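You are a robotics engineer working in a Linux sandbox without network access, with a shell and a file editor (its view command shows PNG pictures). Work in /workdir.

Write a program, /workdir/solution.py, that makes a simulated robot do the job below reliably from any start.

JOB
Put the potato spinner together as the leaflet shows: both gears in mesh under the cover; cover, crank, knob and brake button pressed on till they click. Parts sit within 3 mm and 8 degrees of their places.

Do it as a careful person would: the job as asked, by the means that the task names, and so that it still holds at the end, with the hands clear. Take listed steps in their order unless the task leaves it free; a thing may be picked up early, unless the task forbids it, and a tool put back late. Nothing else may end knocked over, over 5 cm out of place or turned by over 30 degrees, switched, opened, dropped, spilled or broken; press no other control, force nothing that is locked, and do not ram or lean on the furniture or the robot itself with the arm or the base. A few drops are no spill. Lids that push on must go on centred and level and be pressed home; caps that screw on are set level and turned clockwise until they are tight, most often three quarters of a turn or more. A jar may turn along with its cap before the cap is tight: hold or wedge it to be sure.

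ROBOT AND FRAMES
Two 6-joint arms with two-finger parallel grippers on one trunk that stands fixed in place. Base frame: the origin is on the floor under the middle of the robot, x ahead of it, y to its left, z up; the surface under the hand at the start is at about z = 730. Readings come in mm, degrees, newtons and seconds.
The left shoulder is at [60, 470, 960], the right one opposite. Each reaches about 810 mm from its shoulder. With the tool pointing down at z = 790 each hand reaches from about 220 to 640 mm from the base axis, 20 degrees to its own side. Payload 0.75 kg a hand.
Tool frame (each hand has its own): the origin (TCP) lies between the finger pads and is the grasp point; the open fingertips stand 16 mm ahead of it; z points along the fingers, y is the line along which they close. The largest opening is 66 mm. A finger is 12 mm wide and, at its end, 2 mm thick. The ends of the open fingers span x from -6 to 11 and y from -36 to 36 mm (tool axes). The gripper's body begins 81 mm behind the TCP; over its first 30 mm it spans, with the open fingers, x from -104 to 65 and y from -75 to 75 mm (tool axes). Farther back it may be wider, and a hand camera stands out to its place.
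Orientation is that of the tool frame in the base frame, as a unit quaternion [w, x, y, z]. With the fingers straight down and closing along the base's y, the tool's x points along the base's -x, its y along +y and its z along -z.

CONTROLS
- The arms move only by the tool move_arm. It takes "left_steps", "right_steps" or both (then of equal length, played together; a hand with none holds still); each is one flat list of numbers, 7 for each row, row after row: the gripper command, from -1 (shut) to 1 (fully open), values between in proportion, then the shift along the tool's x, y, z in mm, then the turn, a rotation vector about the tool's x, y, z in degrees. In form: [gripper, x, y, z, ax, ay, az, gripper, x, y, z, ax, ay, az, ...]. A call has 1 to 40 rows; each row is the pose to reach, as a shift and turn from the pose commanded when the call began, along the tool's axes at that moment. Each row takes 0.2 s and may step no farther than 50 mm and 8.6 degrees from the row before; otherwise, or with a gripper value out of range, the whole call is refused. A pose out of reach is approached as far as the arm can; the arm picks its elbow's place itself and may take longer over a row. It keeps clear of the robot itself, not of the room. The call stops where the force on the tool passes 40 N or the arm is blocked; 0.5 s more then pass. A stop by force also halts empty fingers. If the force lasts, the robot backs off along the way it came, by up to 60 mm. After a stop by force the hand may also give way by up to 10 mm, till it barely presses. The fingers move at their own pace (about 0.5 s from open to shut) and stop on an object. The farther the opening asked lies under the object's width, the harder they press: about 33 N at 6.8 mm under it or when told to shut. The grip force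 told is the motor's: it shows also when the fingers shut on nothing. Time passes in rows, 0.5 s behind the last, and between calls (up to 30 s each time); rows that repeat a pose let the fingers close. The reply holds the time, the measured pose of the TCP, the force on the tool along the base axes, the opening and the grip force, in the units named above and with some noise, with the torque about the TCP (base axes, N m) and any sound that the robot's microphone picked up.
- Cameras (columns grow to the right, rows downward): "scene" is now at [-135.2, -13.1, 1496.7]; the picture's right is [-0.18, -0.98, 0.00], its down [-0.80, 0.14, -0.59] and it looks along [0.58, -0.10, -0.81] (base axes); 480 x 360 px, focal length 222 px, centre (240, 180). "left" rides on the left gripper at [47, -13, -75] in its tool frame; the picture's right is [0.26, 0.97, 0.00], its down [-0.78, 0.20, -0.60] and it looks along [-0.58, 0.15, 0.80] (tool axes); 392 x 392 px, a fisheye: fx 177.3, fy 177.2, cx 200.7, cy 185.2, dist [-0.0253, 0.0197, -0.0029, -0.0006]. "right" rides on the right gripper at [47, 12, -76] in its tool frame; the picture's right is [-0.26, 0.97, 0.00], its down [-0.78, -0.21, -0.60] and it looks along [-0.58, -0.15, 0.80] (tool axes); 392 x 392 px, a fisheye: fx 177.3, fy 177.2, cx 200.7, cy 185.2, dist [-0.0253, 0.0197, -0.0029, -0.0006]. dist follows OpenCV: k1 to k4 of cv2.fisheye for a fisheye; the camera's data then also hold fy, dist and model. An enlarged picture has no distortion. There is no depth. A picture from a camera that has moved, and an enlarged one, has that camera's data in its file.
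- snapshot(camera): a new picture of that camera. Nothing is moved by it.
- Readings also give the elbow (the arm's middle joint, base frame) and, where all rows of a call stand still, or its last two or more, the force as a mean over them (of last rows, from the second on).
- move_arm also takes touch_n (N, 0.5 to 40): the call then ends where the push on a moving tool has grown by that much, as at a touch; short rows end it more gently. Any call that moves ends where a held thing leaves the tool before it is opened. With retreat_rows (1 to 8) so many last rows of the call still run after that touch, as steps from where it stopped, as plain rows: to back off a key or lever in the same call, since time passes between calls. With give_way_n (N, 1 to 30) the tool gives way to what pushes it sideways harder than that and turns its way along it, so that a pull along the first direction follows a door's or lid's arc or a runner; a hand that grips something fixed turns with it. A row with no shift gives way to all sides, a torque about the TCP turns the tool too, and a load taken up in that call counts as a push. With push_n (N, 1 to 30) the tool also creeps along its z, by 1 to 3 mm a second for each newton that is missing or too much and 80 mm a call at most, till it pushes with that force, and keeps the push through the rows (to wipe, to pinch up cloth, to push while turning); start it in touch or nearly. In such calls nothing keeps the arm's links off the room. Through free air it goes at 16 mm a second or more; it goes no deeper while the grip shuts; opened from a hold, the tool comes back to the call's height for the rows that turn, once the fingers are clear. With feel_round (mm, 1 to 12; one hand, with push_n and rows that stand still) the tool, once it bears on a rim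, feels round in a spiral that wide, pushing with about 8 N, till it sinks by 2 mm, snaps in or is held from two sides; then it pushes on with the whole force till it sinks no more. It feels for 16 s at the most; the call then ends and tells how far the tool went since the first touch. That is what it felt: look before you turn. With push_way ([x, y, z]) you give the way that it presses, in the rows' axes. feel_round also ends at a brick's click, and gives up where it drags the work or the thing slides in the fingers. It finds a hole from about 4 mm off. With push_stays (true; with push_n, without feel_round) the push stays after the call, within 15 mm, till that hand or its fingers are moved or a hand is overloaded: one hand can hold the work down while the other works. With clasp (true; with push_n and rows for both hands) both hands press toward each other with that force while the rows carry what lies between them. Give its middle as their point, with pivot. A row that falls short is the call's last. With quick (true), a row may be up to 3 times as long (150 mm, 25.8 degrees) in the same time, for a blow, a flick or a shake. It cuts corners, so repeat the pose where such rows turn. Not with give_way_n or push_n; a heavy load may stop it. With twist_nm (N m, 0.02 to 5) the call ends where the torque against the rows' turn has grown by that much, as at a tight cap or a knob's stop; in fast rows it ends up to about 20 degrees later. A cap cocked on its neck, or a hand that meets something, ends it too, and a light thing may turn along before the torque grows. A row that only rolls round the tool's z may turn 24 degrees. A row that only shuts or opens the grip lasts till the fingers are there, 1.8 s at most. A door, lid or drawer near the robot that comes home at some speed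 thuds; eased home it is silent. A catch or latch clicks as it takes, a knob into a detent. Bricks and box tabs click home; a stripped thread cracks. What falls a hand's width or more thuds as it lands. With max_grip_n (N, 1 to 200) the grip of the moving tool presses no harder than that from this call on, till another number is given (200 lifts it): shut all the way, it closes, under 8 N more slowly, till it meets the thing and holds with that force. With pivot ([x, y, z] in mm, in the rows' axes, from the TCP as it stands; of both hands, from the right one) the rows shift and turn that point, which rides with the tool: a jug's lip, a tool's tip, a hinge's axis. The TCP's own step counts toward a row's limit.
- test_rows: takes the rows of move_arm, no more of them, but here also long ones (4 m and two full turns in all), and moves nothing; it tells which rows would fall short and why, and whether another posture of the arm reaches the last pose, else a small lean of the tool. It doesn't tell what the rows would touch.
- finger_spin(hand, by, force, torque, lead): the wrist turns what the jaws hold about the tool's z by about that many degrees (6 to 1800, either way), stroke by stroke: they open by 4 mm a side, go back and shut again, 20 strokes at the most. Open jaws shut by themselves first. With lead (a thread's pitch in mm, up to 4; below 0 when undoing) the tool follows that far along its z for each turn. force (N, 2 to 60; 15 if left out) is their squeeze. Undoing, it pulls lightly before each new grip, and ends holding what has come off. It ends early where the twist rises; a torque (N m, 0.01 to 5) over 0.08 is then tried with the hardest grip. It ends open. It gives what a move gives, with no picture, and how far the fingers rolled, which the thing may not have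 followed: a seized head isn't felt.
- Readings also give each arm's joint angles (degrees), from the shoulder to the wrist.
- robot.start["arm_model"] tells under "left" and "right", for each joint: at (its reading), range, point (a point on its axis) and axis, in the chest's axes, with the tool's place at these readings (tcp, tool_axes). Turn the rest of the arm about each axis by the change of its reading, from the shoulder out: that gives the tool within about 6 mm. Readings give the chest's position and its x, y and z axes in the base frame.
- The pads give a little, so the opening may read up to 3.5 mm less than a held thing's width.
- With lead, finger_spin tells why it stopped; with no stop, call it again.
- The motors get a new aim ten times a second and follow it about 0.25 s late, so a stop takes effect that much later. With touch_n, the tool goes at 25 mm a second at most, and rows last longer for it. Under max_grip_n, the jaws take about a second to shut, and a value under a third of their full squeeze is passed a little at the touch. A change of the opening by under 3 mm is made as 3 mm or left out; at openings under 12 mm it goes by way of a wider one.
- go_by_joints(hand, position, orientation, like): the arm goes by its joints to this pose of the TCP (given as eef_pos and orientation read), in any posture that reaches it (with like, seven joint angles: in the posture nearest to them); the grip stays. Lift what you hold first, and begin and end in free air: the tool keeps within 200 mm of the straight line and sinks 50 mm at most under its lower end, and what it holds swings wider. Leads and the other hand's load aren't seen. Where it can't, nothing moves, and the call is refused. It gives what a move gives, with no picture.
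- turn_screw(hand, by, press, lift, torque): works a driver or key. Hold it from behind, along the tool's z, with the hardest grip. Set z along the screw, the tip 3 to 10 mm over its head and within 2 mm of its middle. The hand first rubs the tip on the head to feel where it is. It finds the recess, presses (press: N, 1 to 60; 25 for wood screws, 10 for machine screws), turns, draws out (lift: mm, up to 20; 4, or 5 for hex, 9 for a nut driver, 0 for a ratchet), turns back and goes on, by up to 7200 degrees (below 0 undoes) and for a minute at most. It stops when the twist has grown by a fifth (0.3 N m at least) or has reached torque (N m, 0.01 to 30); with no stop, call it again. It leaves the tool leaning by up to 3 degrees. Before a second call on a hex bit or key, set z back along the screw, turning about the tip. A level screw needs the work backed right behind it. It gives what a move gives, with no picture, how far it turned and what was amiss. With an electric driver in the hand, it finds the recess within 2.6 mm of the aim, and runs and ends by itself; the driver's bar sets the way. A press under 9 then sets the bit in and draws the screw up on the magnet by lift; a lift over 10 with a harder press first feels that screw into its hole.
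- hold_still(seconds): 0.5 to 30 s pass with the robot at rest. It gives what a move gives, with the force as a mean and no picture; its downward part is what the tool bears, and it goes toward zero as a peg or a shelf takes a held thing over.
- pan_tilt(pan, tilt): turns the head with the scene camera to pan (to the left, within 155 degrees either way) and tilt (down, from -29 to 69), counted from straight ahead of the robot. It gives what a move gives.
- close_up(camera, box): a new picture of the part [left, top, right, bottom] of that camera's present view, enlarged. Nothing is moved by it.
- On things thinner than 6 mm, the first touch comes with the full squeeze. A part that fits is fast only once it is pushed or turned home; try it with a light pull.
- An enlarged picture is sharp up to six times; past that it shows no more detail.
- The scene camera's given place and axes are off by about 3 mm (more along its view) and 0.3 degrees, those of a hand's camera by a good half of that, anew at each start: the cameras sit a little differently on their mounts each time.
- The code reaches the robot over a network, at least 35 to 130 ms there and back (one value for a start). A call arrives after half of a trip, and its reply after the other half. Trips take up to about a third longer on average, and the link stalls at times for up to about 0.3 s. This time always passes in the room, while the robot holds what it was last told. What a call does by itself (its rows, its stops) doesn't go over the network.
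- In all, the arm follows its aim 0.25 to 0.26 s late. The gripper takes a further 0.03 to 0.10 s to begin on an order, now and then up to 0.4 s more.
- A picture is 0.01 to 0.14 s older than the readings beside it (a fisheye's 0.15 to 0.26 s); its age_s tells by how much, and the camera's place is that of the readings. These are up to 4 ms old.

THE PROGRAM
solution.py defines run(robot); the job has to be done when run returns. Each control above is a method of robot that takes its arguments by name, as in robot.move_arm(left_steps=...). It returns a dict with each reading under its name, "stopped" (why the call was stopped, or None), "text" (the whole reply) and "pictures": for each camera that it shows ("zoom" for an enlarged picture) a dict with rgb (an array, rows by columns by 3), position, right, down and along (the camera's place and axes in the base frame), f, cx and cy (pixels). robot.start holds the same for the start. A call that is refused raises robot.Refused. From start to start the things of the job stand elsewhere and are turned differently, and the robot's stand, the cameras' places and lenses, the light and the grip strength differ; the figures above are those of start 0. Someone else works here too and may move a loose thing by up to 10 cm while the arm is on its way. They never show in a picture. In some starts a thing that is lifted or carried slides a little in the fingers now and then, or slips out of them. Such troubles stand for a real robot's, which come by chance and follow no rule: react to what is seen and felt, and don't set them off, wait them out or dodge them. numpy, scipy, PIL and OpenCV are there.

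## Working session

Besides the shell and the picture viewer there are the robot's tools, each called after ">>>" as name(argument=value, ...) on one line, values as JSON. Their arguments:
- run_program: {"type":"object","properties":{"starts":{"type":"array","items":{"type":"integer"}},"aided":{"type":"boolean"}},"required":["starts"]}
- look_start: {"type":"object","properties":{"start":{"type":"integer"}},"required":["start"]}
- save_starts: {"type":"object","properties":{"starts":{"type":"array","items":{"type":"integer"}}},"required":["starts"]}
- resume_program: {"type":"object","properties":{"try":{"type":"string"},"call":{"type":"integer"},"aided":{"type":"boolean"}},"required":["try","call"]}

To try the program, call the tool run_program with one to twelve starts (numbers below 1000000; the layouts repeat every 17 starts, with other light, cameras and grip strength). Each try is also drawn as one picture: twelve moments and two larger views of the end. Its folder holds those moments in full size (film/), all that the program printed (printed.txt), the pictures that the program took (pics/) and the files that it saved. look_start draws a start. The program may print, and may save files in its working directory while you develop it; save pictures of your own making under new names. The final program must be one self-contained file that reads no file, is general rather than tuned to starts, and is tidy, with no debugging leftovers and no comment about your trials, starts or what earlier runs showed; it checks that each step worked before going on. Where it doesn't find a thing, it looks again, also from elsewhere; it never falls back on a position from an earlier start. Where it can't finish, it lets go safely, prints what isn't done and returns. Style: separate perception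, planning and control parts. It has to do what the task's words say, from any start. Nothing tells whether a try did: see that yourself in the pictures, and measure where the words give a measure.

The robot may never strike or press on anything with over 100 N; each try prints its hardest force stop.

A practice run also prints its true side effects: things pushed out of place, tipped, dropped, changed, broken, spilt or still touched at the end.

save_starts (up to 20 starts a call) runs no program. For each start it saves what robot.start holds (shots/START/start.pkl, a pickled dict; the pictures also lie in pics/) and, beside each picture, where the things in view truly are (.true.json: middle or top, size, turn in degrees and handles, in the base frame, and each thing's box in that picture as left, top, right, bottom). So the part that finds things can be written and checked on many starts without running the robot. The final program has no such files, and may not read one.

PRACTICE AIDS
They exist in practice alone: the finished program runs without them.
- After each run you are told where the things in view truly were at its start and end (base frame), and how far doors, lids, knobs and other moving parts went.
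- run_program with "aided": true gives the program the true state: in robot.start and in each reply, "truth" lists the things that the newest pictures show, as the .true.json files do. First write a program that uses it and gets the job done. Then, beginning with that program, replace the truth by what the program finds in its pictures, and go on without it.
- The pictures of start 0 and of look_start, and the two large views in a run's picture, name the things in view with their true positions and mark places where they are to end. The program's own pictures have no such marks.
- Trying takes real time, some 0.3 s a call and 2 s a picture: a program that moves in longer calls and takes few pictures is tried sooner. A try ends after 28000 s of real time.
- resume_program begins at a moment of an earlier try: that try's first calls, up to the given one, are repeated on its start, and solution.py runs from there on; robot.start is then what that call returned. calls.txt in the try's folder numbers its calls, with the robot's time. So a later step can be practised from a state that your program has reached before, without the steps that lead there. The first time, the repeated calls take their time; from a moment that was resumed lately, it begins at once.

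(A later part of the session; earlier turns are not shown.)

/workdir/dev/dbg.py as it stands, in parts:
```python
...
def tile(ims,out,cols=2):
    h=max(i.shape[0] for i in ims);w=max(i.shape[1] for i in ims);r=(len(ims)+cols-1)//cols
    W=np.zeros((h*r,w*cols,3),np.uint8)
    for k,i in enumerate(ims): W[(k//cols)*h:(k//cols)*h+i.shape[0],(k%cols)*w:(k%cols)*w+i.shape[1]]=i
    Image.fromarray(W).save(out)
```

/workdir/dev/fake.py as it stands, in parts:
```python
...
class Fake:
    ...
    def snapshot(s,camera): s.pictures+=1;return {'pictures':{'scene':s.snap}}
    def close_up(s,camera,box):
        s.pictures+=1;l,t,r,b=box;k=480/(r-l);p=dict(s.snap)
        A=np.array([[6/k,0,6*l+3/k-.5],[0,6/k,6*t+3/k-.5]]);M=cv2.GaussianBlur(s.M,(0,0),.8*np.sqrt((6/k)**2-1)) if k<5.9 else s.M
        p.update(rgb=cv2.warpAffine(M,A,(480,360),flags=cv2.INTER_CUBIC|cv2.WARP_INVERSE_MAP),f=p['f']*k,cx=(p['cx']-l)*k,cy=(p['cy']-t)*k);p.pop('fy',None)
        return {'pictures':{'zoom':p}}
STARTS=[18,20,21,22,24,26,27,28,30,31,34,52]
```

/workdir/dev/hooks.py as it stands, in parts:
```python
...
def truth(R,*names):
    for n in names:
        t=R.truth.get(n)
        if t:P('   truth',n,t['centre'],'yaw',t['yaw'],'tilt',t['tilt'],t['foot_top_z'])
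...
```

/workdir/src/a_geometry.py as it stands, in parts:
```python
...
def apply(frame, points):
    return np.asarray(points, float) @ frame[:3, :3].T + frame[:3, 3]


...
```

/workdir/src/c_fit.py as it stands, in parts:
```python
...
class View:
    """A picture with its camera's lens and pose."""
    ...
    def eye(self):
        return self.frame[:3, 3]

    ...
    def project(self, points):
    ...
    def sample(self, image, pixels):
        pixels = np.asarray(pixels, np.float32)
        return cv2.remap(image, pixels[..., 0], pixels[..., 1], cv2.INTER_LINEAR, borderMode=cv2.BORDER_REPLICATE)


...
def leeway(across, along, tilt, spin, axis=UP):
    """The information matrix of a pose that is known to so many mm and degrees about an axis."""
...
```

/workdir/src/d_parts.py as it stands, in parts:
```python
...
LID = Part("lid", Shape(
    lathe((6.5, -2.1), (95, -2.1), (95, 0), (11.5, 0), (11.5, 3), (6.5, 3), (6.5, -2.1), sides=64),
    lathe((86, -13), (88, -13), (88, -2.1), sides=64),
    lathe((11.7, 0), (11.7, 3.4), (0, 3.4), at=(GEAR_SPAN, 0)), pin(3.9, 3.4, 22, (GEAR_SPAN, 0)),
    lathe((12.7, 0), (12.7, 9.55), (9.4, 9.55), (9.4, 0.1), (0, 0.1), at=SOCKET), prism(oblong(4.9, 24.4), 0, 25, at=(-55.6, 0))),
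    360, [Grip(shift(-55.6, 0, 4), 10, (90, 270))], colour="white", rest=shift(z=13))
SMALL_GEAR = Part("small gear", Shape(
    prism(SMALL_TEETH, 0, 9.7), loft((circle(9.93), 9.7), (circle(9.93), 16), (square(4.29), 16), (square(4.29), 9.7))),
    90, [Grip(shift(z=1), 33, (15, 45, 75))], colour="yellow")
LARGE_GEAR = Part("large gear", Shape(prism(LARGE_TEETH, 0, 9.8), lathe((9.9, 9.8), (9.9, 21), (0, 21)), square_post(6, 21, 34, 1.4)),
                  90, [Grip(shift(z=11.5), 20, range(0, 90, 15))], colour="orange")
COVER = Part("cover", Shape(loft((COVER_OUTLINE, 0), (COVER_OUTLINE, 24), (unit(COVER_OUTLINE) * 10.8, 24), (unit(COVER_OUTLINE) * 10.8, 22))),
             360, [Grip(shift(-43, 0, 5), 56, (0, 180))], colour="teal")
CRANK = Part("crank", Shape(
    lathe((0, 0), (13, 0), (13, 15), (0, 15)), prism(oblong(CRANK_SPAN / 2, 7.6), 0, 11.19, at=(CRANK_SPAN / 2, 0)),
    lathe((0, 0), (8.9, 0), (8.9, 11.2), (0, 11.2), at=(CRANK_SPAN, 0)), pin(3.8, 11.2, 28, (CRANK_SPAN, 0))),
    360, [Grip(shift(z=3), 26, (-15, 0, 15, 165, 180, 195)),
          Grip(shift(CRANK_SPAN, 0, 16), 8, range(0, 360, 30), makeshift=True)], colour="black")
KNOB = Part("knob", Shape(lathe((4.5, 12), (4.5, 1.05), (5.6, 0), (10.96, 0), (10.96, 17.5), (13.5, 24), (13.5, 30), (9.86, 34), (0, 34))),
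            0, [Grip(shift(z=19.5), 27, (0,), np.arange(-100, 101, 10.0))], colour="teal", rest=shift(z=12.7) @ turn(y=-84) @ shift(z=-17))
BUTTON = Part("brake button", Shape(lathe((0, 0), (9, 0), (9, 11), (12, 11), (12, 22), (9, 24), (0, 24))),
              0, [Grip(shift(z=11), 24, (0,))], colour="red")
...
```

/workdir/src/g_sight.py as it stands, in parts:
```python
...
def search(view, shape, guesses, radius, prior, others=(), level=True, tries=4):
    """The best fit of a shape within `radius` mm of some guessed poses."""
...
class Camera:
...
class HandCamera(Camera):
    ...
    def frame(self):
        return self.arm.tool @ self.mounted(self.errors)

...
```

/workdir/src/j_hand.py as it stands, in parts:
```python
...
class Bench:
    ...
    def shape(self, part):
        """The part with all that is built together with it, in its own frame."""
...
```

```bash
cd /workdir; for f in ex fake hooks rec world dbg maps t13 vs; do echo "# ---- $f"; cat dev/$f.py; done; cat solution.py
```

```text
# ---- ex
from rec import *
from j_hand import *
from world import *
def seat_of(B,step,like):
    nominal=B.places[step.base]@step.seat
    return step.part.twin(levelled(nominal),like)
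def take(R,B,H,step,under=True,preview=False):
    L={s:h.arm.linkage for s,h in H.items()};p=step.part
    for k in range(3):
        rel=B.relief(p)
        m=next_move(L,rel,p,B.places[p],[levelled(B.places[step.base]@step.seat)],free_stops(L,rel,p));P('MOVE',p.name,m.side,m.final,'%.1f'%m.cost,fmt(m.source@m.hold),'>',fmt(m.goal@m.hold))
        h=H[m.side];o=[x for x in H.values() if x is not h][0]
        if abs(o.arm.tool[1,3])<440:o.park()
        if preview and m.final:
            h.arm.opening=66;h.travel(raised(m.goal@m.hold,40));h.sight(step.base,6,6)
        h.pick(p,m)
        if m.final:break
        h.travel(h.goal(m.goal,30));h.sight_load();h.arm.lower(h.goal(m.goal,-8),resistance=6);P(fmt(h.carried));h.let_go();B.note(p,settled(B.places[p],m.goal))
    if under:dev.underside(h,o)
    return h,m
def approach(R,B,h,m,step,look=True):
    base=LID if LID in B.built else step.base
    h.travel(h.goal(seat_of(B,step,m.goal),step.entry+45));h.sight_load()
    if look:h.sight(base,6)
    h.arm.lower(h.goal(seat_of(B,step,m.goal),step.entry+10))
    if look:h.sight(base)
    h.sight_load()
def down(R,B,h,m,step,force=8):
    S=seat_of(B,step,m.goal);a=h.arm;dev.verbose=False
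    for i in range(40):
        a.correct(h.goal(S),2.5);d=a.miss(h.goal(S));P('   miss',d.round(1),'F',a.force.round(0))
        if a.force[2]>force or a.reply['stopped']:break
def finish(R,B,h,m,step):
    p=step.part;h.sight_load();P(dev.scene(R,[h.carried[:3,3]],70))
    h.arm.push(-h.arm.force[2]/2.2);h.let_go();nominal=B.places[step.base]@step.seat
    B.note(p,settled(p.twin(B.places[p],nominal),nominal));h.sight(LID if LID in B.built else step.base);h.sight(p)
    P('REL',fmt(inverse(B.places[step.base])@B.places[p]));B.built.append(p)
    dev.truth(R,*[k for k,v in NAMES.items() if v in B.built])
def press(R,B,h,m,step,most=33):
    S=seat_of(B,step,m.goal);a=h.arm
    for i in range(16):
        ok=a.push(2.0);d=a.miss(h.goal(S));P('   press',d.round(1),'F',a.force.round(0),'gap',a.gap,a.reply.get('heard'))
        if not ok or a.force[2]>most or a.reply.get('heard'):break

def click(R,B,H,step):
    pt=apply(B.places[step.part],step.spot);rel=B.relief()
    c={s:poke(h.arm.linkage,rel,pt) for s,h in H.items()};s=min(c,key=lambda s:c[s][2]);T,corner,cost=c[s];h=H[s];a=h.arm
    o=[x for x in H.values() if x is not h][0]
    if abs(o.arm.tool[1,3])<440:o.park()
    P('poke',s,fmt(T),cost)
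    a.opening=66;h.travel(raised(T,35));h.sight(LID,4);T=shift(*(apply(B.places[step.part],step.spot)-pt))@T
    a.grip(0);a.tip=corner;a.lower(raised(T,4));a.lower(raised(T,-6),resistance=6);P('touch',a.miss(T).round(1),a.force.round(0));tot=0
    for i in range(14):
        df=min(5,(35-length(a.force))*.8+1);tot+=df
        ok=a.lean(-df*UP);P('   lean',a.miss(T).round(1),'F',a.force.round(0),a.reply.get('heard'))
        if not ok or length(a.force)>34 or a.reply.get('heard'):break
    P(dev.scene(R,[pt],110))
    if ok:a.lean((tot+4)*UP)
    a.rise(30);a.tip=shift(*FINGERTIP);a.grip(66);h.sight(LID)
    dev.truth(R,*[k for k,v in NAMES.items() if v in B.built])
def fine(R,B,H,step,top=24,spot=None,slant=0):
    way=-UP-slant*B.places[step.base][:3,0]
    spot=spot or step.spot
    pt=apply(B.places[step.part],spot);rel=B.relief()
    c={s:poke(h.arm.linkage,rel,pt) for s,h in H.items()};s=min(c,key=lambda s:c[s][2]);T,corner,cost=c[s];h=H[s];a=h.arm
    o=[x for x in H.values() if x is not h][0]
    if abs(o.arm.tool[1,3])<440:o.park()
    a.opening=66;h.travel(raised(T,35));h.sight(LID,4);T=shift(*(apply(B.places[step.part],spot)-pt))@T
    a.grip(0);a.tip=corner;a.lower(raised(T,4));a.lower(raised(T,-6),resistance=5);P('touch',a.miss(T).round(1),a.force.round(0));tot=0
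    names=[k for k,v in NAMES.items() if v in B.built[2:]]
    def tr():dev.scene(R,[pt],90);P('     ',' | '.join('%s %s t%s %s'%(n[-5:],R.truth[n]['centre'],R.truth[n]['tilt'],R.truth[n]['foot_top_z']) for n in names if n in R.truth and n[-4:]!='gear').replace('.0',''))
    tr()
    for i in range(30):
        tot+=1.5;ok=a.lean(1.5*way);P('   lean',a.miss(T).round(1),'F',a.force.round(0),a.reply.get('heard'))
        if a.reply.get('heard'):tr()
        if not ok or a.force[2]>top:break
    tr()
    for i in range(int(tot/3)+2):
        a.lean(-3*way);P('   back',a.miss(T).round(1),'F',a.force.round(0),a.reply.get('heard'))
        if a.reply.get('heard'):tr()
    a.rise(30);a.tip=shift(*FINGERTIP);a.grip(66);tr()
# ---- fake
from ex import *
import pickle,glob
class Fake:
    "scene camera served from a stored 6x mosaic"
    def __init__(s,n):
        s.d=d=pickle.load(open(glob.glob('/workdir/runs/028_start%d/survey.pkl'%n)[0],'rb'));s.start=d['start'];s.snap=d['snap'];s.pictures=0
        s.M=cv2.resize(s.snap['rgb'],None,fx=6,fy=6,interpolation=cv2.INTER_CUBIC)
        for (x,y),z in d['tiles']: s.M[int(y*6):int(y*6)+360,int(x*6):int(x*6)+480]=z['rgb']
        s.truth=places_of(d['truth'])
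    def snapshot(s,camera): s.pictures+=1;return {'pictures':{'scene':s.snap}}
    def close_up(s,camera,box):
        s.pictures+=1;l,t,r,b=box;k=480/(r-l);p=dict(s.snap)
        A=np.array([[6/k,0,6*l+3/k-.5],[0,6/k,6*t+3/k-.5]]);M=cv2.GaussianBlur(s.M,(0,0),.8*np.sqrt((6/k)**2-1)) if k<5.9 else s.M
        p.update(rgb=cv2.warpAffine(M,A,(480,360),flags=cv2.INTER_CUBIC|cv2.WARP_INVERSE_MAP),f=p['f']*k,cx=(p['cx']-l)*k,cy=(p['cy']-t)*k);p.pop('fy',None)
        return {'pictures':{'zoom':p}}
STARTS=[18,20,21,22,24,26,27,28,30,31,34,52]
# ---- hooks
import sys,re,numpy as np,cv2
from rec import P
verbose=False;count=0;base=0
def moved(arm):
    r=arm.reply;extra=[l for l in r['text'].split('\n') if not re.match(r'(time_s|left[_ ]|right[_ ]|chest|head pan|truth)',l)]
    if verbose: P('   ',len(arm.robot.log)+base,arm.side[0],arm.tool[:3,3].round(1),'F',arm.force.round(0),'gap',arm.gap,'lag',arm.lag.round(1),*extra)
    elif extra: P('   ',len(arm.robot.log)+base,arm.side[0],*extra)
def note(*a): P(*a)
def show(label,view,*items,hidden=()):
    global count
    from dbg import draw,Image
    count+=1
    Image.fromarray(draw(view,list(items),1.3,label='%d %s'%(count,label),rot=bool(view.blockers),hidden=hidden)).save('v%03d.jpg'%count,quality=90)
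    return 'v%d'%count
def call(hand): return len(hand.arm.robot.log)+base
def sighted(hand,part,views,shape,fit,others):
    from world import fmt,difference
    ids=[show(part.name+' %.2f'%fit.score,v,(shape,fit.frame),hidden=others) for v in views]
    P(call(hand),hand.arm.side[0],'sight',part.name,*ids,'score %.2f n %d'%(fit.score,fit.count),fmt(fit.frame),'d',difference(fit.frame,hand.bench.places[part]).round(1))
def learnt(hand,part):
    from world import fmt
    P('      ->',fmt(hand.bench.places[part]),'err',hand.camera.errors.round(1))
def held(hand,view,fit):
    from world import fmt,difference
    P(call(hand),hand.arm.side[0],'held',hand.load.name,show('held %.2f'%fit.score,view,(hand.load.shape,fit.frame)),'score %.2f n %d'%(fit.score,fit.count),fmt(fit.frame),'d',difference(fit.frame,hand.carried).round(1))
import pickle,io
def checkpoint(state,R,label=''):
    import d_parts
    n=len(R.log)+base
    class K(pickle.Pickler):
        def persistent_id(s,o):
            if o is R: return 'robot'
            if isinstance(o,d_parts.Part): return o.name
    K(open('ck%d.pkl'%n,'wb')).dump(state);P('== checkpoint',n,label)
def restore(R,run,n):
    import d_parts,glob
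    global base
    base=n
    class U(pickle.Unpickler):
        def persistent_load(s,k): return R if k=='robot' else {p.name:p for p in d_parts.PARTS}[k]
    return U(open(glob.glob('/workdir/runs/%s*/ck%d.pkl'%(run,n))[0],'rb')).load()
def scene(R,points,margin,label='scene',items=()):
    from g_sight import Camera,View
    import pickle
    c=Camera.__new__(Camera);c.robot=R;c.name='scene';c.lens=View(pickle.load(open('/workdir/shots/0/start.pkl','rb'))['pictures']['scene'])
    if not hasattr(scene,'lens'): scene.lens=c.snapshot()
    c.lens=scene.lens
    return show(label,c.close_up(np.array(points),margin),*items)
def truth(R,*names):
    for n in names:
        t=R.truth.get(n)
        if t:P('   truth',n,t['centre'],'yaw',t['yaw'],'tilt',t['tilt'],t['foot_top_z'])
def underside(h,o):
    from world import shift,turn,DOWN,apply,fmt,unit,UP
    from f_space import strain
    global verbose
    v=verbose;verbose=False;sg=1 if h.arm.side=='left' else -1;back=h.arm.tool;h.arm.straight(shift(z=80)@back);q=h.arm.joints+h.arm.offsets
    C=[shift(390,90*sg,960)@turn(z=az*sg)@turn(y=-l)@DOWN@turn(z=r) for az in(-48,-70) for l in(50,62,70) for r in range(-150,151,30)]
    C=[T for T in C if np.isfinite(strain(h.arm.linkage,T))]
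    T=max(C,key=lambda T:-(T@h.grasp)[:3,2]@[0,-sg,0.2]);h.arm.follow([h.arm.linkage.joints(T)])
    c=apply(h.carried,h.load.shape.middle)
    C=[shift(*c)@turn(z=az*sg)@turn(y=-l)@DOWN@shift(30,0,-120) for az in range(50,120,10) for l in range(30,80,5)]
    C=[T for T in C if np.isfinite(strain(o.arm.linkage,T)) and T[2,3]>840]
    T=max(C,key=lambda T:-h.carried[:3,2]@unit(apply(T,[47,0,-75])-c));o.arm.opening=66;o.travel(T)
    view=o.camera.close_up(apply(h.carried,h.load.shape.points),12)
    P('underside',show('under',view),fmt(h.carried))
    pickle.dump((view,h.carried),open('under_%s.pkl'%(h.load.name),'wb'))
    o.park();h.arm.follow([q]);verbose=v
# ---- rec
import pickle,sys,builtins,numpy as np
sys.path[:0]=['/workdir/src','/workdir/dev']
np.set_printoptions(precision=2,suppress=True,linewidth=190)
class Rec:
    "records every call"
    def __init__(s,robot):
        s._r=robot;s.start=robot.start;s.Refused=robot.Refused;s.log=[];s.truth={};s._note(robot.start)
    def _note(s,r):
        for t in r.get('truth') or []: s.truth[t['name']]=t
    def __getattr__(s,n):
        if n.startswith('_'): raise AttributeError(n)
        f=getattr(s._r,n)
        def g(**k):
            r=f(**k);s.log.append((n,k,r));s._note(r);return r
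        return g
    def save(s): pickle.dump(dict(start=s.start,log=s.log),open('log.pkl','wb'))
_out=None
def P(*a):
    global _out
    if _out is None:_out=open('out.txt','w')
    print(*a,file=_out,flush=True)
# ---- world
from dbg import *
from d_parts import *
NAMES={'spinner bowl':BOWL,'spinner basket':BASKET,'spinner lid':LID,'small gear':SMALL_GEAR,'large gear':LARGE_GEAR,'gear cover':COVER,'spinner crank':CRANK,'crank knob':KNOB,'brake button':BUTTON}
def tpose(t):
    p=NAMES[t['name']];T=pose([t['centre'][0],t['centre'][1],730])@turn(z=t['yaw'])
    if p is COVER:T=T@shift(15.4)
    if p is CRANK:T=T@shift(-21)
    return T@p.rest
def places_of(tr): return {NAMES[k]:tpose(t) for k,t in tr.items() if k in NAMES}
def fmt(T): return '%s tilt %s yaw %.1f'%(T[:3,3].round(1),np.degrees(T[:2,2]).round(1),heading(T[:3,0]))
# ---- dbg
import sys; sys.path[:0]=['/workdir/src','/workdir/dev']
from c_fit import *
import pickle
from PIL import Image
np.set_printoptions(precision=2,suppress=True,linewidth=170)
def draw(view,items,scale=2,crop=None,label='',rot=False,hidden=()):
    im=cv2.resize(view.rgb,None,fx=scale,fy=scale,interpolation=cv2.INTER_CUBIC)
    cols=[(255,0,255),(0,255,0),(255,255,0),(0,128,255),(255,0,0),(255,255,255)]
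    for i,(s,T) in enumerate(items):
        c=Contour(view,s,T,[x for j,x in enumerate(items) if j!=i]+list(hidden),spacing=4,most=3000)
        for p in c.pixels:
            q=(p+.5)*scale-.5
            cv2.circle(im,(int(q[0]*16),int(q[1]*16)),12,cols[i%6],-1,cv2.LINE_AA,4)
    if crop is not None: im=im[int(crop[1]*scale):int(crop[3]*scale),int(crop[0]*scale):int(crop[2]*scale)]
    if rot: im=im[::-1,::-1]
    im=np.ascontiguousarray(im)
    if label: cv2.putText(im,label,(4,14),0,.45,(255,255,0),1,cv2.LINE_AA)
    return im
def tile(ims,out,cols=2):
    h=max(i.shape[0] for i in ims);w=max(i.shape[1] for i in ims);r=(len(ims)+cols-1)//cols
    W=np.zeros((h*r,w*cols,3),np.uint8)
    for k,i in enumerate(ims): W[(k//cols)*h:(k//cols)*h+i.shape[0],(k%cols)*w:(k%cols)*w+i.shape[1]]=i
    Image.fromarray(W).save(out)
# ---- maps
from dbg import *
import json,glob
def truth(n):
    d={}
    for f in sorted(glob.glob('/workdir/shots/%d/pics/000_*.true.json'%n)):
        for t in json.load(open(f))['things']: d[t['name']]=t
    return d
if __name__=='__main__':
    ims=[]
    for n in range(17):
        d=truth(n);im=np.full((260,440,3),255,np.uint8);s=.36
        px=lambda x,y:(int(200-y*s),int(255-(x-150)*s))
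        for sy in (470,-470):
            for D in (560,630,700): cv2.circle(im,px(60,sy),int(D*s),(200,200,255) if sy>0 else (255,200,200),1,cv2.LINE_AA)
        cv2.line(im,px(200,600),px(200,-700),(0,0,0),1)
        for k,t in d.items():
            c=t['centre'];a=np.radians(t['yaw']);u=np.array([np.cos(a),np.sin(a)])
            col={'large gear':(255,120,0),'small gear':(200,200,0),'gear cover':(0,160,140),'crank knob':(0,160,140),'brake button':(255,0,0),'spinner crank':(0,0,0)}.get(k,(90,90,90))
            if k in('gear cover','spinner crank') or not(k.startswith('spinner') or k.endswith('gear') or k in('crank knob','brake button')):
                sz=t['size'];hx,hy=(sz[0]/2,sz[1]/2) if t['tilt']<45 else (sz[2]/2,sz[0]/2)
                P=[px(*(np.array(c[:2])+u*hx*i+np.array([-u[1],u[0]])*hy*j)) for i,j in((1,1),(1,-1),(-1,-1),(-1,1))]
                cv2.polylines(im,[np.array(P)],True,col,1,cv2.LINE_AA)
            else: cv2.circle(im,px(*c[:2]),int(t['size'][0]/2*s),col,1,cv2.LINE_AA)
            if k in('gear cover','spinner crank','crank knob','spinner lid'): cv2.line(im,px(*c[:2]),px(*(np.array(c[:2])+u*50)),col,1,cv2.LINE_AA)
        cv2.putText(im,str(n),(4,14),0,.5,(0,0,0));cv2.rectangle(im,(0,0),(439,259),(0,0,0));ims.append(im)
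        print(n,' '.join('%s(%d,%d,%d)'%(k.split()[-1][:4] if 'gear' not in k[4:] else k[:5],*t['centre'][:2],t['yaw']) for k,t in d.items()))
    tile(ims,'/workdir/pics/a.png',4)
# ---- t13
from world import *
from i_plan import *
from maps import truth
import time
for n in range(17):
    st=pickle.load(open('/workdir/shots/%d/start.pkl'%n,'rb'));L={s:Linkage(st,s) for s in('left','right')}
    pl=places_of(truth(n));cleared=np.concatenate([apply(T,p.skin) for p,T in pl.items()])
    t=time.time();h=easiest_heading(L,pl);S=seats(pl,shift(*pl[BOWL][:3,3])@turn(z=h));o=[]
    for step in LEAFLET:
        p=step.part;s=''
        for k in range(3):
            rel=Relief({q:T for q,T in pl.items() if q is not p},cleared)
            m=next_move(L,rel,p,pl[p],[S[p]],free_stops(L,rel,p))
            if m is None: s+='NONE';break
            tl=lambda T:angle_between(-(T@m.hold)[:3,2],UP)
            s+=('%.1f '%m.cost if k==0 else '')+'%s%d>%d,'%(m.side[0],round(tl(m.source)),round(tl(m.goal)));pl[p]=m.goal
            if m.final:break
        pl[p]=S[p];o.append(p.name[:3]+' '+s)
    print(n,h,' | '.join(o),'%.0fs'%(time.time()-t))
# ---- vs
from dbg import *
import glob
d=sorted(glob.glob('/workdir/runs/%s*'%sys.argv[1]))[-1];ids=[]
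for a in sys.argv[2:]:
    ids+=list(range(int(a.split('-')[0]),int(a.split('-')[-1])+1))
ims=[np.array(Image.open(f)) for f in ['%s/v%03d.jpg'%(d,i) for i in ids] if glob.glob(f)]
if len(ims)>6: ims=[cv2.resize(i,None,fx=.75,fy=.75,interpolation=cv2.INTER_AREA) for i in ims]
tile(ims,'/workdir/pics/a.png',4 if len(ims)>6 else min(3,len(ims)))
import sys; sys.path.insert(0,'/workdir/dev')
from ex import *
import pickle
def run(robot):
    R=Rec(robot);B=Bench();B.cleared=np.array([[230,-330,0],[230,430,0],[520,430,0],[520,-330,0.]])
    H={s:Hand(R,s,B) for s in('left','right')}
    for h in H.values():h.park()
    snap=R.snapshot(camera='scene')['pictures']['scene'];v=View(snap)
    px=v.project(np.array([[x,y,z] for x in(190,740) for y in(-470,520) for z in(730,850)],float))
    lo=np.maximum(np.floor(px.min(0)),0);hi=px.max(0);tiles=[]
    for x in np.arange(lo[0],hi[0],80):
        for y in np.arange(lo[1],hi[1],60):
            x_=min(x,400);y_=min(y,300)
            tiles.append(((x_,y_),R.close_up(camera='scene',box=[float(x_),float(y_),float(x_+80),float(y_+60)])['pictures']['zoom']))
    for p,T in places_of(R.truth).items():
        if p in(BOWL,BASKET,LID):B.note(p,T)
    sweep=[]
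    for s,sg in(('left',1),('right',-1)):
        h=H[s]
        for pt in((270,300*sg,730),(270,80*sg,730)):
            T=vantage(h.arm.linkage,B.relief(),pt,170)
            h.travel(T);p=R.snapshot(camera=s)['pictures'][s];sweep.append((s,h.arm.tool,h.arm.gap,p))
        h.park()
    pickle.dump(dict(start=R.start,snap=snap,tiles=tiles,sweep=sweep,truth=R.truth),open('survey.pkl','wb'))
```

```bash
cd /workdir; cat > dev/t18.py <<'EOF'
from fake import *
from dbg import draw,tile
ims=[]
for n in (18,21):
    F=Fake(n);v=View(F.snap)
    im=cv2.resize(v.rgb,None,fx=1.6,fy=1.6,interpolation=cv2.INTER_CUBIC);ims.append(im)
    print(n,v.eye,F.start['chest position'])
F=Fake(18)
for s,T,g,p in F.d['sweep'][:2]:
    v=View(p);ims.append(cv2.resize(v.rgb,None,fx=1.45,fy=1.45,interpolation=cv2.INTER_CUBIC));print(v.eye,v.frame[:3,:3])
tile(ims,'/workdir/pics/a.png',2)
EOF
cd dev; python t18.py
```

```text
18 [-128.6   14.7 1506.3] [-0.1, 0.2, 960.1]
21 [-127.6    2.8 1505.8] [-0.1, -0.1, 960.1]
[236.7 318.1 979.2] [[ 0.49  0.68  0.54]
 [ 0.87 -0.39 -0.3 ]
 [ 0.01  0.62 -0.79]]
[237.9 108.3 971.7] [[ 0.72  0.56  0.42]
 [ 0.7  -0.59 -0.41]
 [ 0.01  0.59 -0.81]]
```

View /workdir/pics/a.png

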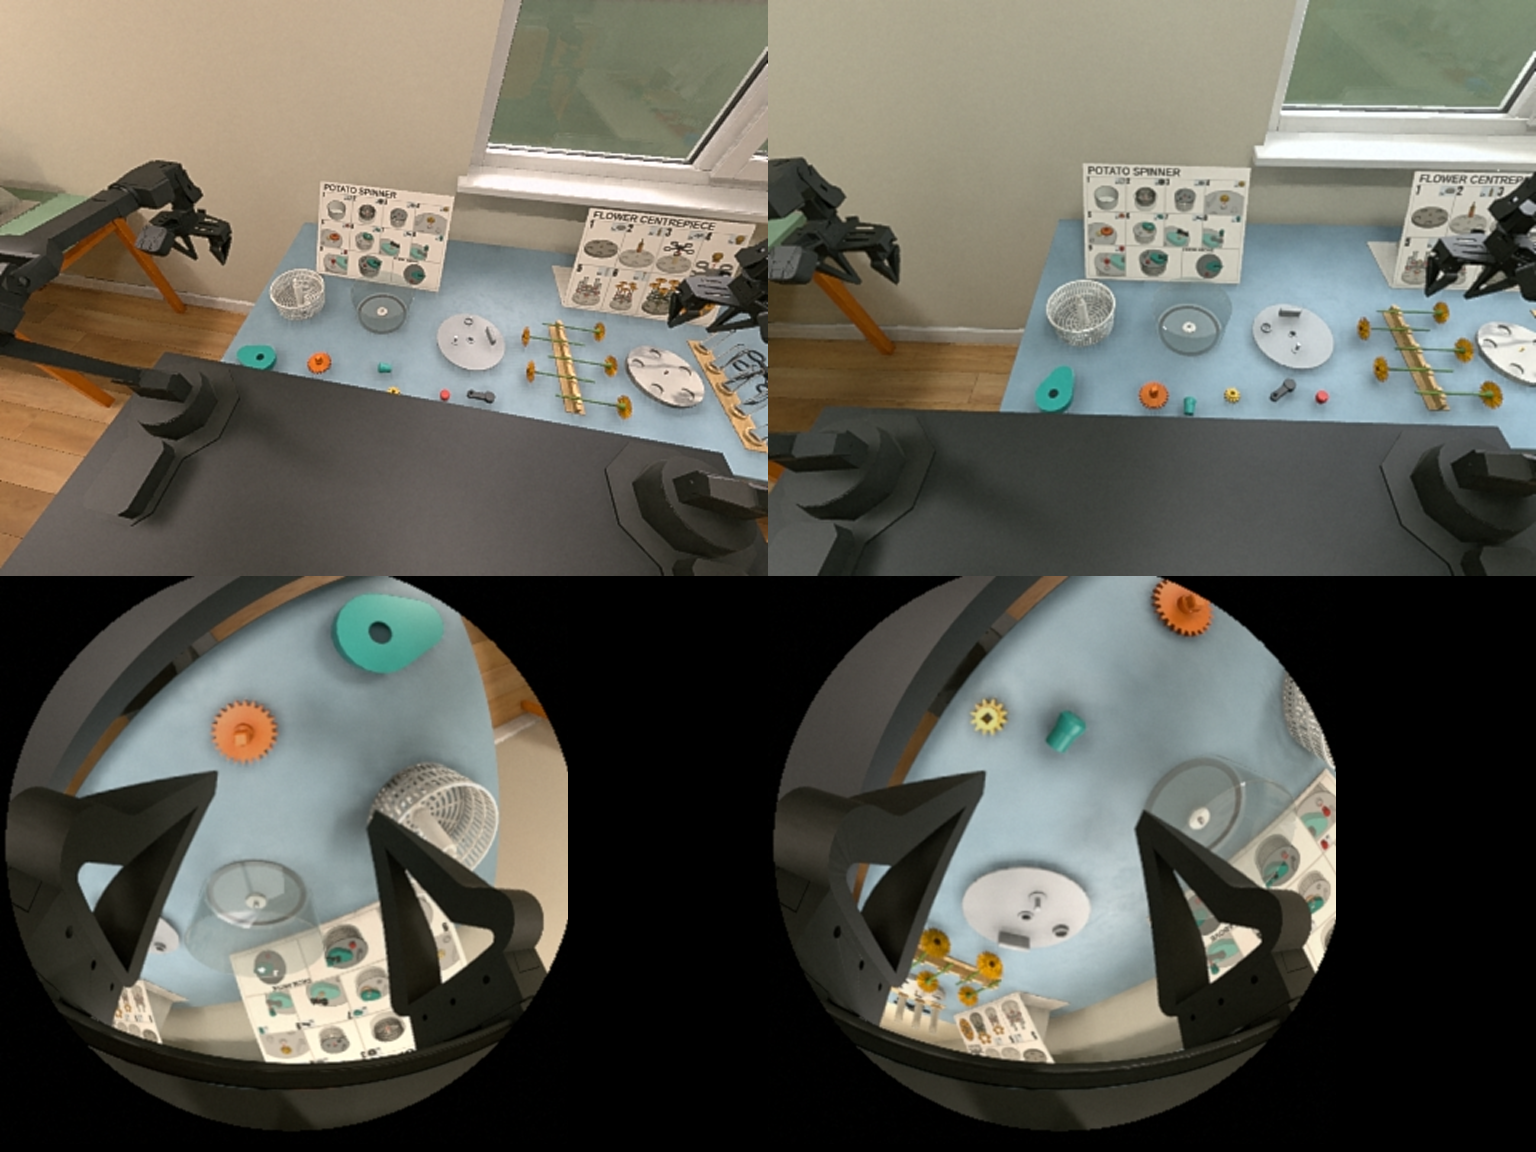

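```bash
cd /workdir; cat > dev/t18.py <<'EOF'
from fake import *
import matplotlib
EOF
cat > dev/t18.py <<'EOF'
from fake import *
from dbg import draw,tile
for n in (18,21,22):
    F=Fake(n);v=View(F.snap)
    # scan along x at y=const on the table plane
    for y in (0,-200):
        xs=np.arange(150,300,1.);px=v.project(np.c_[xs,0*xs+y,0*xs+730])[None];c=v.sample(v.rgb.astype(np.float32),px)[0,:,2]
        i=np.argmax(np.diff(c));print(n,'scene eye',v.eye,'edge on table at x',xs[i]+.5, 'x at z=800,820,840:',[(v.eye[0]+(xs[i]+.5-v.eye[0])*(v.eye[2]-z)/(v.eye[2]-730)).round(0) for z in(800,820,840)])
    for s,T,g,p in F.d['sweep']:
        v=View(p);xs=np.arange(-50,260,1.);y=v.eye[1]-np.sign(v.eye[1])*0
        px=v.project(np.c_[xs,0*xs+y-40*np.sign(y),0*xs+730])[None];c=v.sample(v.rgb.astype(np.float32),px)[0]
        d=np.linalg.norm(c[2:]-c[:-2],axis=1);pk=[i for i in range(1,len(d)-1) if d[i]>5 and d[i]>=d[max(i-3,0):i+4].max()]
        print('  ',s,v.eye.round(0),[(xs[i+1],c[max(i-3,0)].astype(int).tolist()) for i in pk])
EOF
cd dev; python t18.py | sed 's/np.float64//g'
```

```text
18 scene eye [-128.6   14.7 1506.3] edge on table at x 228.5 x at z=800,820,840: [(196.0), (187.0), (178.0)]
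18 scene eye [-128.6   14.7 1506.3] edge on table at x 230.5 x at z=800,820,840: [(198.0), (189.0), (180.0)]
   left [237. 318. 979.] [((89.0), [0, 0, 0]), ((125.0), [86, 82, 77]), ((157.0), [49, 51, 47]), ((175.0), [74, 72, 64]), ((180.0), [78, 89, 90]), ((185.0), [98, 111, 113]), ((194.0), [139, 153, 155]), ((228.0), [156, 171, 172]), ((242.0), [136, 146, 146]), ((249.0), [118, 105, 97]), ((256.0), [196, 125, 84])]
   left [238. 108. 972.] [((52.0), [0, 0, 0]), ((122.0), [88, 84, 78]), ((156.0), [54, 55, 51]), ((172.0), [16, 16, 9]), ((185.0), [105, 119, 120]), ((205.0), [145, 159, 161]), ((216.0), [142, 155, 157]), ((223.0), [148, 161, 163]), ((239.0), [149, 165, 167]), ((245.0), [140, 156, 159]), ((253.0), [131, 148, 152]), ((257.0), [122, 137, 140])]
   right [ 237. -317.  980.] [((39.0), [0, 0, 0]), ((40.0), [0, 0, 0]), ((87.0), [0, 0, 0]), ((103.0), [110, 102, 97]), ((127.0), [116, 109, 104]), ((138.0), [68, 71, 70]), ((142.0), [69, 73, 73]), ((160.0), [72, 78, 77]), ((177.0), [43, 42, 35]), ((186.0), [156, 173, 179]), ((195.0), [191, 210, 214]), ((199.0), [204, 223, 228]), ((206.0), [212, 229, 236]), ((210.0), [217, 233, 239]), ((221.0), [215, 232, 236]), ((231.0), [216, 233, 238]), ((242.0), [212, 228, 235]), ((246.0), [207, 224, 232]), ((255.0), [195, 215, 217])]
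   right [ 241. -109.  972.] [((14.0), [3, 3, 3]), ((53.0), [1, 2, 0]), ((69.0), [108, 102, 95]), ((74.0), [109, 103, 98]), ((101.0), [111, 103, 99]), ((109.0), [113, 106, 98]), ((125.0), [114, 107, 103]), ((150.0), [67, 70, 69]), ((161.0), [68, 71, 68]), ((178.0), [26, 27, 17]), ((185.0), [137, 153, 160]), ((192.0), [154, 172, 177]), ((206.0), [190, 204, 210]), ((216.0), [179, 191, 192]), ((226.0), [178, 167, 169]), ((241.0), [237, 97, 86])]
21 scene eye [-127.6    2.8 1505.8] edge on table at x 224.5 x at z=800,820,840: [(193.0), (184.0), (175.0)]
21 scene eye [-127.6    2.8 1505.8] edge on table at x 226.5 x at z=800,820,840: [(195.0), (185.0), (176.0)]
   left [235. 315. 981.] [((88.0), [1, 2, 1]), ((114.0), [83, 80, 77]), ((135.0), [89, 87, 85]), ((166.0), [47, 53, 48]), ((173.0), [24, 23, 15]), ((181.0), [22, 22, 14]), ((190.0), [96, 113, 119]), ((196.0), [118, 136, 143]), ((200.0), [130, 148, 156]), ((206.0), [152, 171, 179]), ((214.0), [157, 176, 184]), ((225.0), [151, 169, 176]), ((232.0), [148, 167, 171]), ((243.0), [142, 158, 166]), ((257.0), [131, 150, 155])]
   left [240. 108. 971.] [((17.0), [2, 1, 2]), ((53.0), [0, 0, 0]), ((69.0), [80, 79, 75]), ((94.0), [82, 80, 77]), ((116.0), [86, 81, 79]), ((132.0), [90, 87, 85]), ((167.0), [52, 57, 56]), ((184.0), [19, 21, 15]), ((189.0), [109, 126, 133]), ((198.0), [132, 151, 162]), ((202.0), [152, 172, 180]), ((209.0), [177, 197, 207]), ((225.0), [179, 200, 210]), ((241.0), [180, 201, 212]), ((246.0), [176, 197, 209]), ((252.0), [171, 195, 203])]
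   right [ 242. -318.  979.] [((92.0), [0, 0, 0]), ((102.0), [94, 94, 90]), ((106.0), [97, 97, 92]), ((117.0), [94, 96, 89]), ((124.0), [97, 96, 95]), ((132.0), [98, 98, 96]), ((140.0), [100, 100, 97]), ((152.0), [56, 63, 63]), ((158.0), [58, 66, 65]), ((173.0), [62, 68, 71]), ((189.0), [35, 38, 31]), ((196.0), [134, 159, 169]), ((202.0), [151, 179, 189]), ((211.0), [178, 208, 220]), ((219.0), [191, 220, 232]), ((228.0), [194, 224, 233]), ((234.0), [186, 217, 228]), ((243.0), [190, 219, 232]), ((254.0), [189, 220, 232])]
   right [ 240. -112.  969.] [((51.0), [0, 0, 0]), ((58.0), [87, 86, 83]), ((85.0), [87, 84, 82]), ((115.0), [89, 87, 86]), ((130.0), [89, 88, 87]), ((143.0), [91, 91, 86]), ((171.0), [54, 62, 61]), ((177.0), [53, 62, 60]), ((193.0), [23, 22, 16]), ((200.0), [118, 143, 154]), ((204.0), [133, 158, 168]), ((216.0), [162, 191, 200]), ((226.0), [161, 186, 198]), ((234.0), [137, 159, 167]), ((244.0), [80, 202, 191]), ((253.0), [96, 210, 200])]
22 scene eye [-129.7    5.2 1502.8] edge on table at x 248.5 x at z=800,820,840: [(214.0), (204.0), (195.0)]
22 scene eye [-129.7    5.2 1502.8] edge on table at x 274.5 x at z=800,820,840: [(238.0), (227.0), (217.0)]
   left [236. 318. 980.] [((88.0), [0, 0, 0]), ((135.0), [106, 111, 113]), ((168.0), [50, 50, 41]), ((215.0), [62, 63, 59]), ((219.0), [83, 72, 55]), ((230.0), [143, 132, 118]), ((235.0), [176, 159, 140]), ((239.0), [162, 143, 122]), ((244.0), [190, 171, 151]), ((254.0), [187, 160, 126])]
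   left [239. 108. 972.] [((52.0), [0, 0, 0]), ((120.0), [109, 114, 116]), ((159.0), [48, 48, 40]), ((196.0), [25, 27, 20]), ((214.0), [36, 40, 33]), ((218.0), [26, 27, 20]), ((227.0), [36, 39, 33]), ((233.0), [51, 55, 50]), ((238.0), [80, 86, 84])]
   right [ 236. -318.  980.] [((87.0), [0, 0, 0]), ((107.0), [126, 124, 120]), ((138.0), [137, 135, 132]), ((166.0), [72, 66, 55]), ((190.0), [51, 52, 42]), ((213.0), [50, 46, 35]), ((219.0), [67, 49, 24]), ((229.0), [132, 96, 63]), ((237.0), [170, 132, 93]), ((249.0), [182, 143, 109]), ((254.0), [192, 152, 119])]
   right [ 239. -110.  971.] [((49.0), [0, 0, 0]), ((134.0), [123, 122, 119]), ((166.0), [61, 57, 47]), ((190.0), [33, 30, 21]), ((195.0), [32, 33, 25]), ((207.0), [42, 43, 34]), ((211.0), [34, 35, 27]), ((217.0), [43, 44, 36]), ((222.0), [53, 54, 47]), ((233.0), [78, 76, 71]), ((241.0), [157, 121, 86]), ((255.0), [160, 127, 97])]
```

```bash
cd /workdir; sed -i 's/^PLATFORM = .*/PLATFORM = (182.0, 835.0)/' src/f_space.py
cat > dev/t19.py <<'EOF'
from fake import *
pts={SMALL_GEAR:[(0,12,9.7),(0,-12,9.7),(7,0,16)],LARGE_GEAR:[(0,20,9.8),(0,-20,9.8)],COVER:[(-30,0,24),(0,25,24)],KNOB:[(0,0,15),(0,0,25)],BUTTON:[(0,0,24)],CRANK:[(20,0,11),(30,0,11)],LID:[(0,50,0),(30,-50,0)]}
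for n in STARTS:
    F=Fake(n);c=Camera(F,'scene');c.snapshot();o=''
    for p,q in pts.items():
        T=F.truth[p];v=c.close_up(apply(T,p.shape.points),20)
        f=search(v,p.shape,[T],10,leeway(8,3,1,3));
        col=np.median(v.sample(v.rgb.astype(np.float32),v.project(apply(f.frame,np.array(q)))[None])[0],axis=0)
        h=cv2.cvtColor((col/255).astype(np.float32)[None,None],cv2.COLOR_RGB2HSV)[0,0];tb=np.median(v.rgb.reshape(-1,3),axis=0)
        o+='%s %3d %.2f %.2f s%.2f| '%(p.name[:3],h[0],h[1],h[2]*255/tb.max(),f.score)
    v=c.lens;tb=np.median(v.sample(v.rgb.astype(np.float32),v.project(np.array([[x,y,730] for x in range(300,450,20) for y in range(-300,300,30)]))[None])[0],axis=0)
    print(n,o,tb)
EOF
cd dev; python t19.py; python t13.py
```

```text
18 sma  31 0.31 1.00 s0.39| lar  23 0.84 1.60 s0.81| cov 169 0.61 1.72 s0.64| kno 169 0.51 0.97 s0.81| bra   2 0.57 1.85 s0.80| cra  25 0.08 0.70 s0.77| lid  22 0.07 1.11 s0.76|  [154.4  167.83 172.48]
20 sma  57 0.44 1.57 s0.78| lar  24 0.82 1.64 s0.81| cov 161 0.48 0.85 s0.48| kno 163 0.47 0.92 s0.83| bra   6 0.84 1.49 s0.76| cra  39 0.15 0.69 s0.77| lid  36 0.14 1.29 s0.77|  [144.97 156.53 151.8 ]
21 sma  58 0.45 1.26 s0.81| lar  24 0.75 1.29 s0.81| cov 174 0.66 1.10 s0.76| kno 173 0.54 1.12 s0.78| bra   1 0.45 1.18 s0.81| cra 192 0.04 0.63 s0.72| lid 189 0.03 1.05 s0.77|  [129.89 154.95 162.38]
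22 sma  60 0.43 1.20 s0.80| lar  25 0.77 1.27 s0.81| cov 176 0.67 1.03 s0.83| kno 175 0.66 0.87 s0.81| bra   3 0.50 1.20 s0.79| cra  40 0.06 0.54 s0.80| lid 188 0.02 1.08 s0.71|  [169.25 199.36 214.23]
24 sma  47 0.87 1.55 s0.81| lar  26 0.87 1.30 s0.80| cov 169 0.67 1.01 s0.83| kno 170 0.62 0.92 s0.84| bra   6 0.81 1.60 s0.72| cra 150 0.06 0.46 s0.77| lid 159 0.04 1.09 s0.70|  [126.41 149.71 154.74]
26 sma  49 0.49 1.23 s0.79| lar  25 0.79 1.39 s0.81| cov 173 0.66 1.07 s0.83| kno 174 0.58 0.86 s0.81| bra   4 0.44 1.18 s0.82| cra  35 0.09 0.58 s0.78| lid  34 0.04 1.12 s0.73|  [157.09 175.86 185.13]
27 sma  64 0.24 1.14 s0.78| lar  26 0.84 1.31 s0.80| cov 175 0.70 1.29 s0.81| kno 175 0.70 0.71 s0.82| bra   1 0.60 1.23 s0.77| cra 142 0.04 0.41 s0.80| lid 197 0.04 1.05 s0.75|  [156.68 180.48 194.35]
28 sma  45 0.60 1.25 s0.81| lar  25 0.81 1.35 s0.82| cov 175 0.67 1.09 s0.83| kno 174 0.63 0.89 s0.83| bra   0 0.48 1.32 s0.83| cra 131 0.03 0.44 s0.77| lid 189 0.04 1.04 s0.78|  [148.57 172.36 181.89]
30 sma  54 0.65 1.21 s0.79| lar  28 0.76 1.25 s0.80| cov 173 0.65 1.06 s0.83| kno 174 0.53 0.88 s0.77| bra   1 0.32 1.01 s0.82| cra 178 0.02 0.56 s0.78| lid 182 0.01 1.04 s0.70|  [160.11 186.08 197.61]
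31 sma  59 0.33 1.14 s0.80| lar  25 0.80 1.36 s0.81| cov 169 0.62 1.08 s0.84| kno 170 0.51 1.00 s0.78| bra   2 0.59 1.30 s0.76| cra 197 0.10 0.60 s0.77| lid 180 0.04 1.12 s0.73|  [138.29 159.14 166.39]
34 sma  42 0.71 1.41 s0.79| lar  23 0.77 1.62 s0.80| cov 173 0.66 1.16 s0.83| kno 172 0.55 0.82 s0.77| bra   1 0.49 1.41 s0.79| cra  70 0.03 0.47 s0.76| lid  26 0.04 1.14 s0.72|  [147.28 162.2  169.75]
52 sma 135 0.03 0.68 s0.40| lar  26 0.84 1.58 s0.79| cov 174 0.69 1.82 s0.66| kno 174 0.61 0.90 s0.77| bra   2 0.48 1.67 s0.81| cra 195 0.03 0.86 s0.78| lid 197 0.03 1.08 s0.74|  [134.99 157.64 166.35]
0 120.0 bas 1.0 l20>20, | lid 2.6 r30>30, | sma 1.0 l20>20, | lar 0.3 l10>10, | cov 3.7 l0>0,l20>20, | cra 3.0 r10>10,l10>10, | kno 7.3 r24>60, | bra 4.0 l30>30, 4s
1 210.0 bas 0.0 l0>0, | lid 4.0 r0>0,l10>10, | sma 3.2 l30>30, | lar 0.3 l10>10, | cov NONE | cra 4.7 r0>0,l0>0, | kno 9.7 l14>70, | bra 2.6 l20>20, 4s
2 300.0 bas 1.2 l20>20, | lid 6.0 r0>0,r30>30, | sma 2.8 l20>20, | lar 2.5 r20>20, | cov 9.1 l30>30,l20>20, | cra 7.1 r10>10,l40>40, | kno 8.9 r16>16,r44>40, | bra 1.0 r20>20, 7s
3 220.0 bas 0.0 l0>0, | lid NONE | sma 3.6 r10>10,l10>10, | lar 0.0 l0>0, | cov NONE | cra 1.1 l20>20, | kno 7.3 r6>6,r44>40, | bra 0.3 l0>0, 3s
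4 290.0 bas 3.1 l30>30, | lid 1.4 r10>10, | sma 1.0 r0>0, | lar 0.2 r0>0, | cov 3.7 l0>0,r20>20, | cra 0.5 r10>10, | kno 8.3 r4>80, | bra 0.4 r10>10, 2s
5 160.0 bas 2.5 l20>20, | lid NONE | sma 5.9 r10>10,l30>30, | lar 1.4 l20>20, | cov 2.6 l30>30, | cra 5.7 r20>20,l20>20, | kno 7.5 r24>60, | bra 6.1 r10>10,l30>30, 3s
6 110.0 bas 0.3 l10>10, | lid 3.8 r30>30, | sma 0.6 l10>10, | lar 0.2 l0>0, | cov 0.8 l10>10, | cra 2.0 l20>20, | kno 7.3 r24>60, | bra 4.2 r10>10,l20>20, 2s
7 160.0 bas 2.6 l30>30, | lid NONE | sma 2.9 l30>30, | lar 1.2 l20>20, | cov 5.0 l0>0,l30>30, | cra 4.2 r10>10,l20>20, | kno 5.1 l44>40, | bra 2.8 l30>30, 3s
8 200.0 bas 0.3 l10>10, | lid NONE | sma 0.3 l10>10, | lar 0.3 l10>10, | cov 1.7 l10>10, | cra 5.0 r20>20,l0>0, | kno 8.7 r16>16,r44>40, | bra 0.0 l0>0, 3s
9 340.0 bas 1.0 l20>20, | lid 4.2 r30>30, | sma 4.1 r10>10,l20>20, | lar 2.8 l30>30, | cov 2.9 l20>20, | cra 5.2 l40>40, | kno NONE | bra 1.5 r20>20, 4s
10 280.0 bas 1.6 l20>20, | lid NONE | sma 5.2 r10>10,l20>20, | lar 3.3 l30>30, | cov 3.8 l30>30, | cra 9.1 l10>10,l40>40, | kno 6.1 l24>60, | bra 0.6 l10>10, 5s
11 190.0 bas 0.3 l10>10, | lid NONE | sma 4.4 r10>10,l10>10, | lar 0.3 l10>10, | cov 0.7 l10>10, | cra 0.4 l10>10, | kno 7.2 r6>6,r44>40, | bra 3.9 r20>20,l10>10, 2s
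12 130.0 bas 1.0 l20>20, | lid 4.0 r30>30, | sma 1.0 l20>20, | lar 0.3 l10>10, | cov 5.0 l20>20, | cra 5.1 r10>10,l20>20, | kno 8.1 r16>16,r34>50, | bra 1.9 l20>20, 4s
13 240.0 bas 6.4 l40>40, | lid NONE | sma 6.6 l40>40, | lar 2.6 r30>30, | cov 10.2 l20>20,r40>40, | cra 3.7 r30>30, | kno 4.9 r44>40, | bra 4.9 r0>0,l20>20, 5s
14 280.0 bas 1.3 l20>20, | lid NONE | sma 4.4 r10>10,l20>20, | lar 3.0 l30>30, | cov 3.1 l30>30, | cra 8.6 r10>10,l30>30, | kno 7.0 r14>70, | bra 1.0 l20>20, 6s
15 120.0 bas 1.0 l20>20, | lid 2.8 r30>30, | sma 1.1 l20>20, | lar 0.3 l10>10, | cov 3.7 l0>0,l20>20, | cra 0.3 l10>10, | kno 5.4 r34>50, | bra 4.7 r0>0,l20>20, 2s
16 200.0 bas 0.3 l10>10, | lid NONE | sma 1.4 l20>20, | lar 0.4 l10>10, | cov 1.0 l10>10, | cra 0.4 l10>10, | kno 7.6 r6>6,r34>50, | bra 1.8 l20>20, 2s
```

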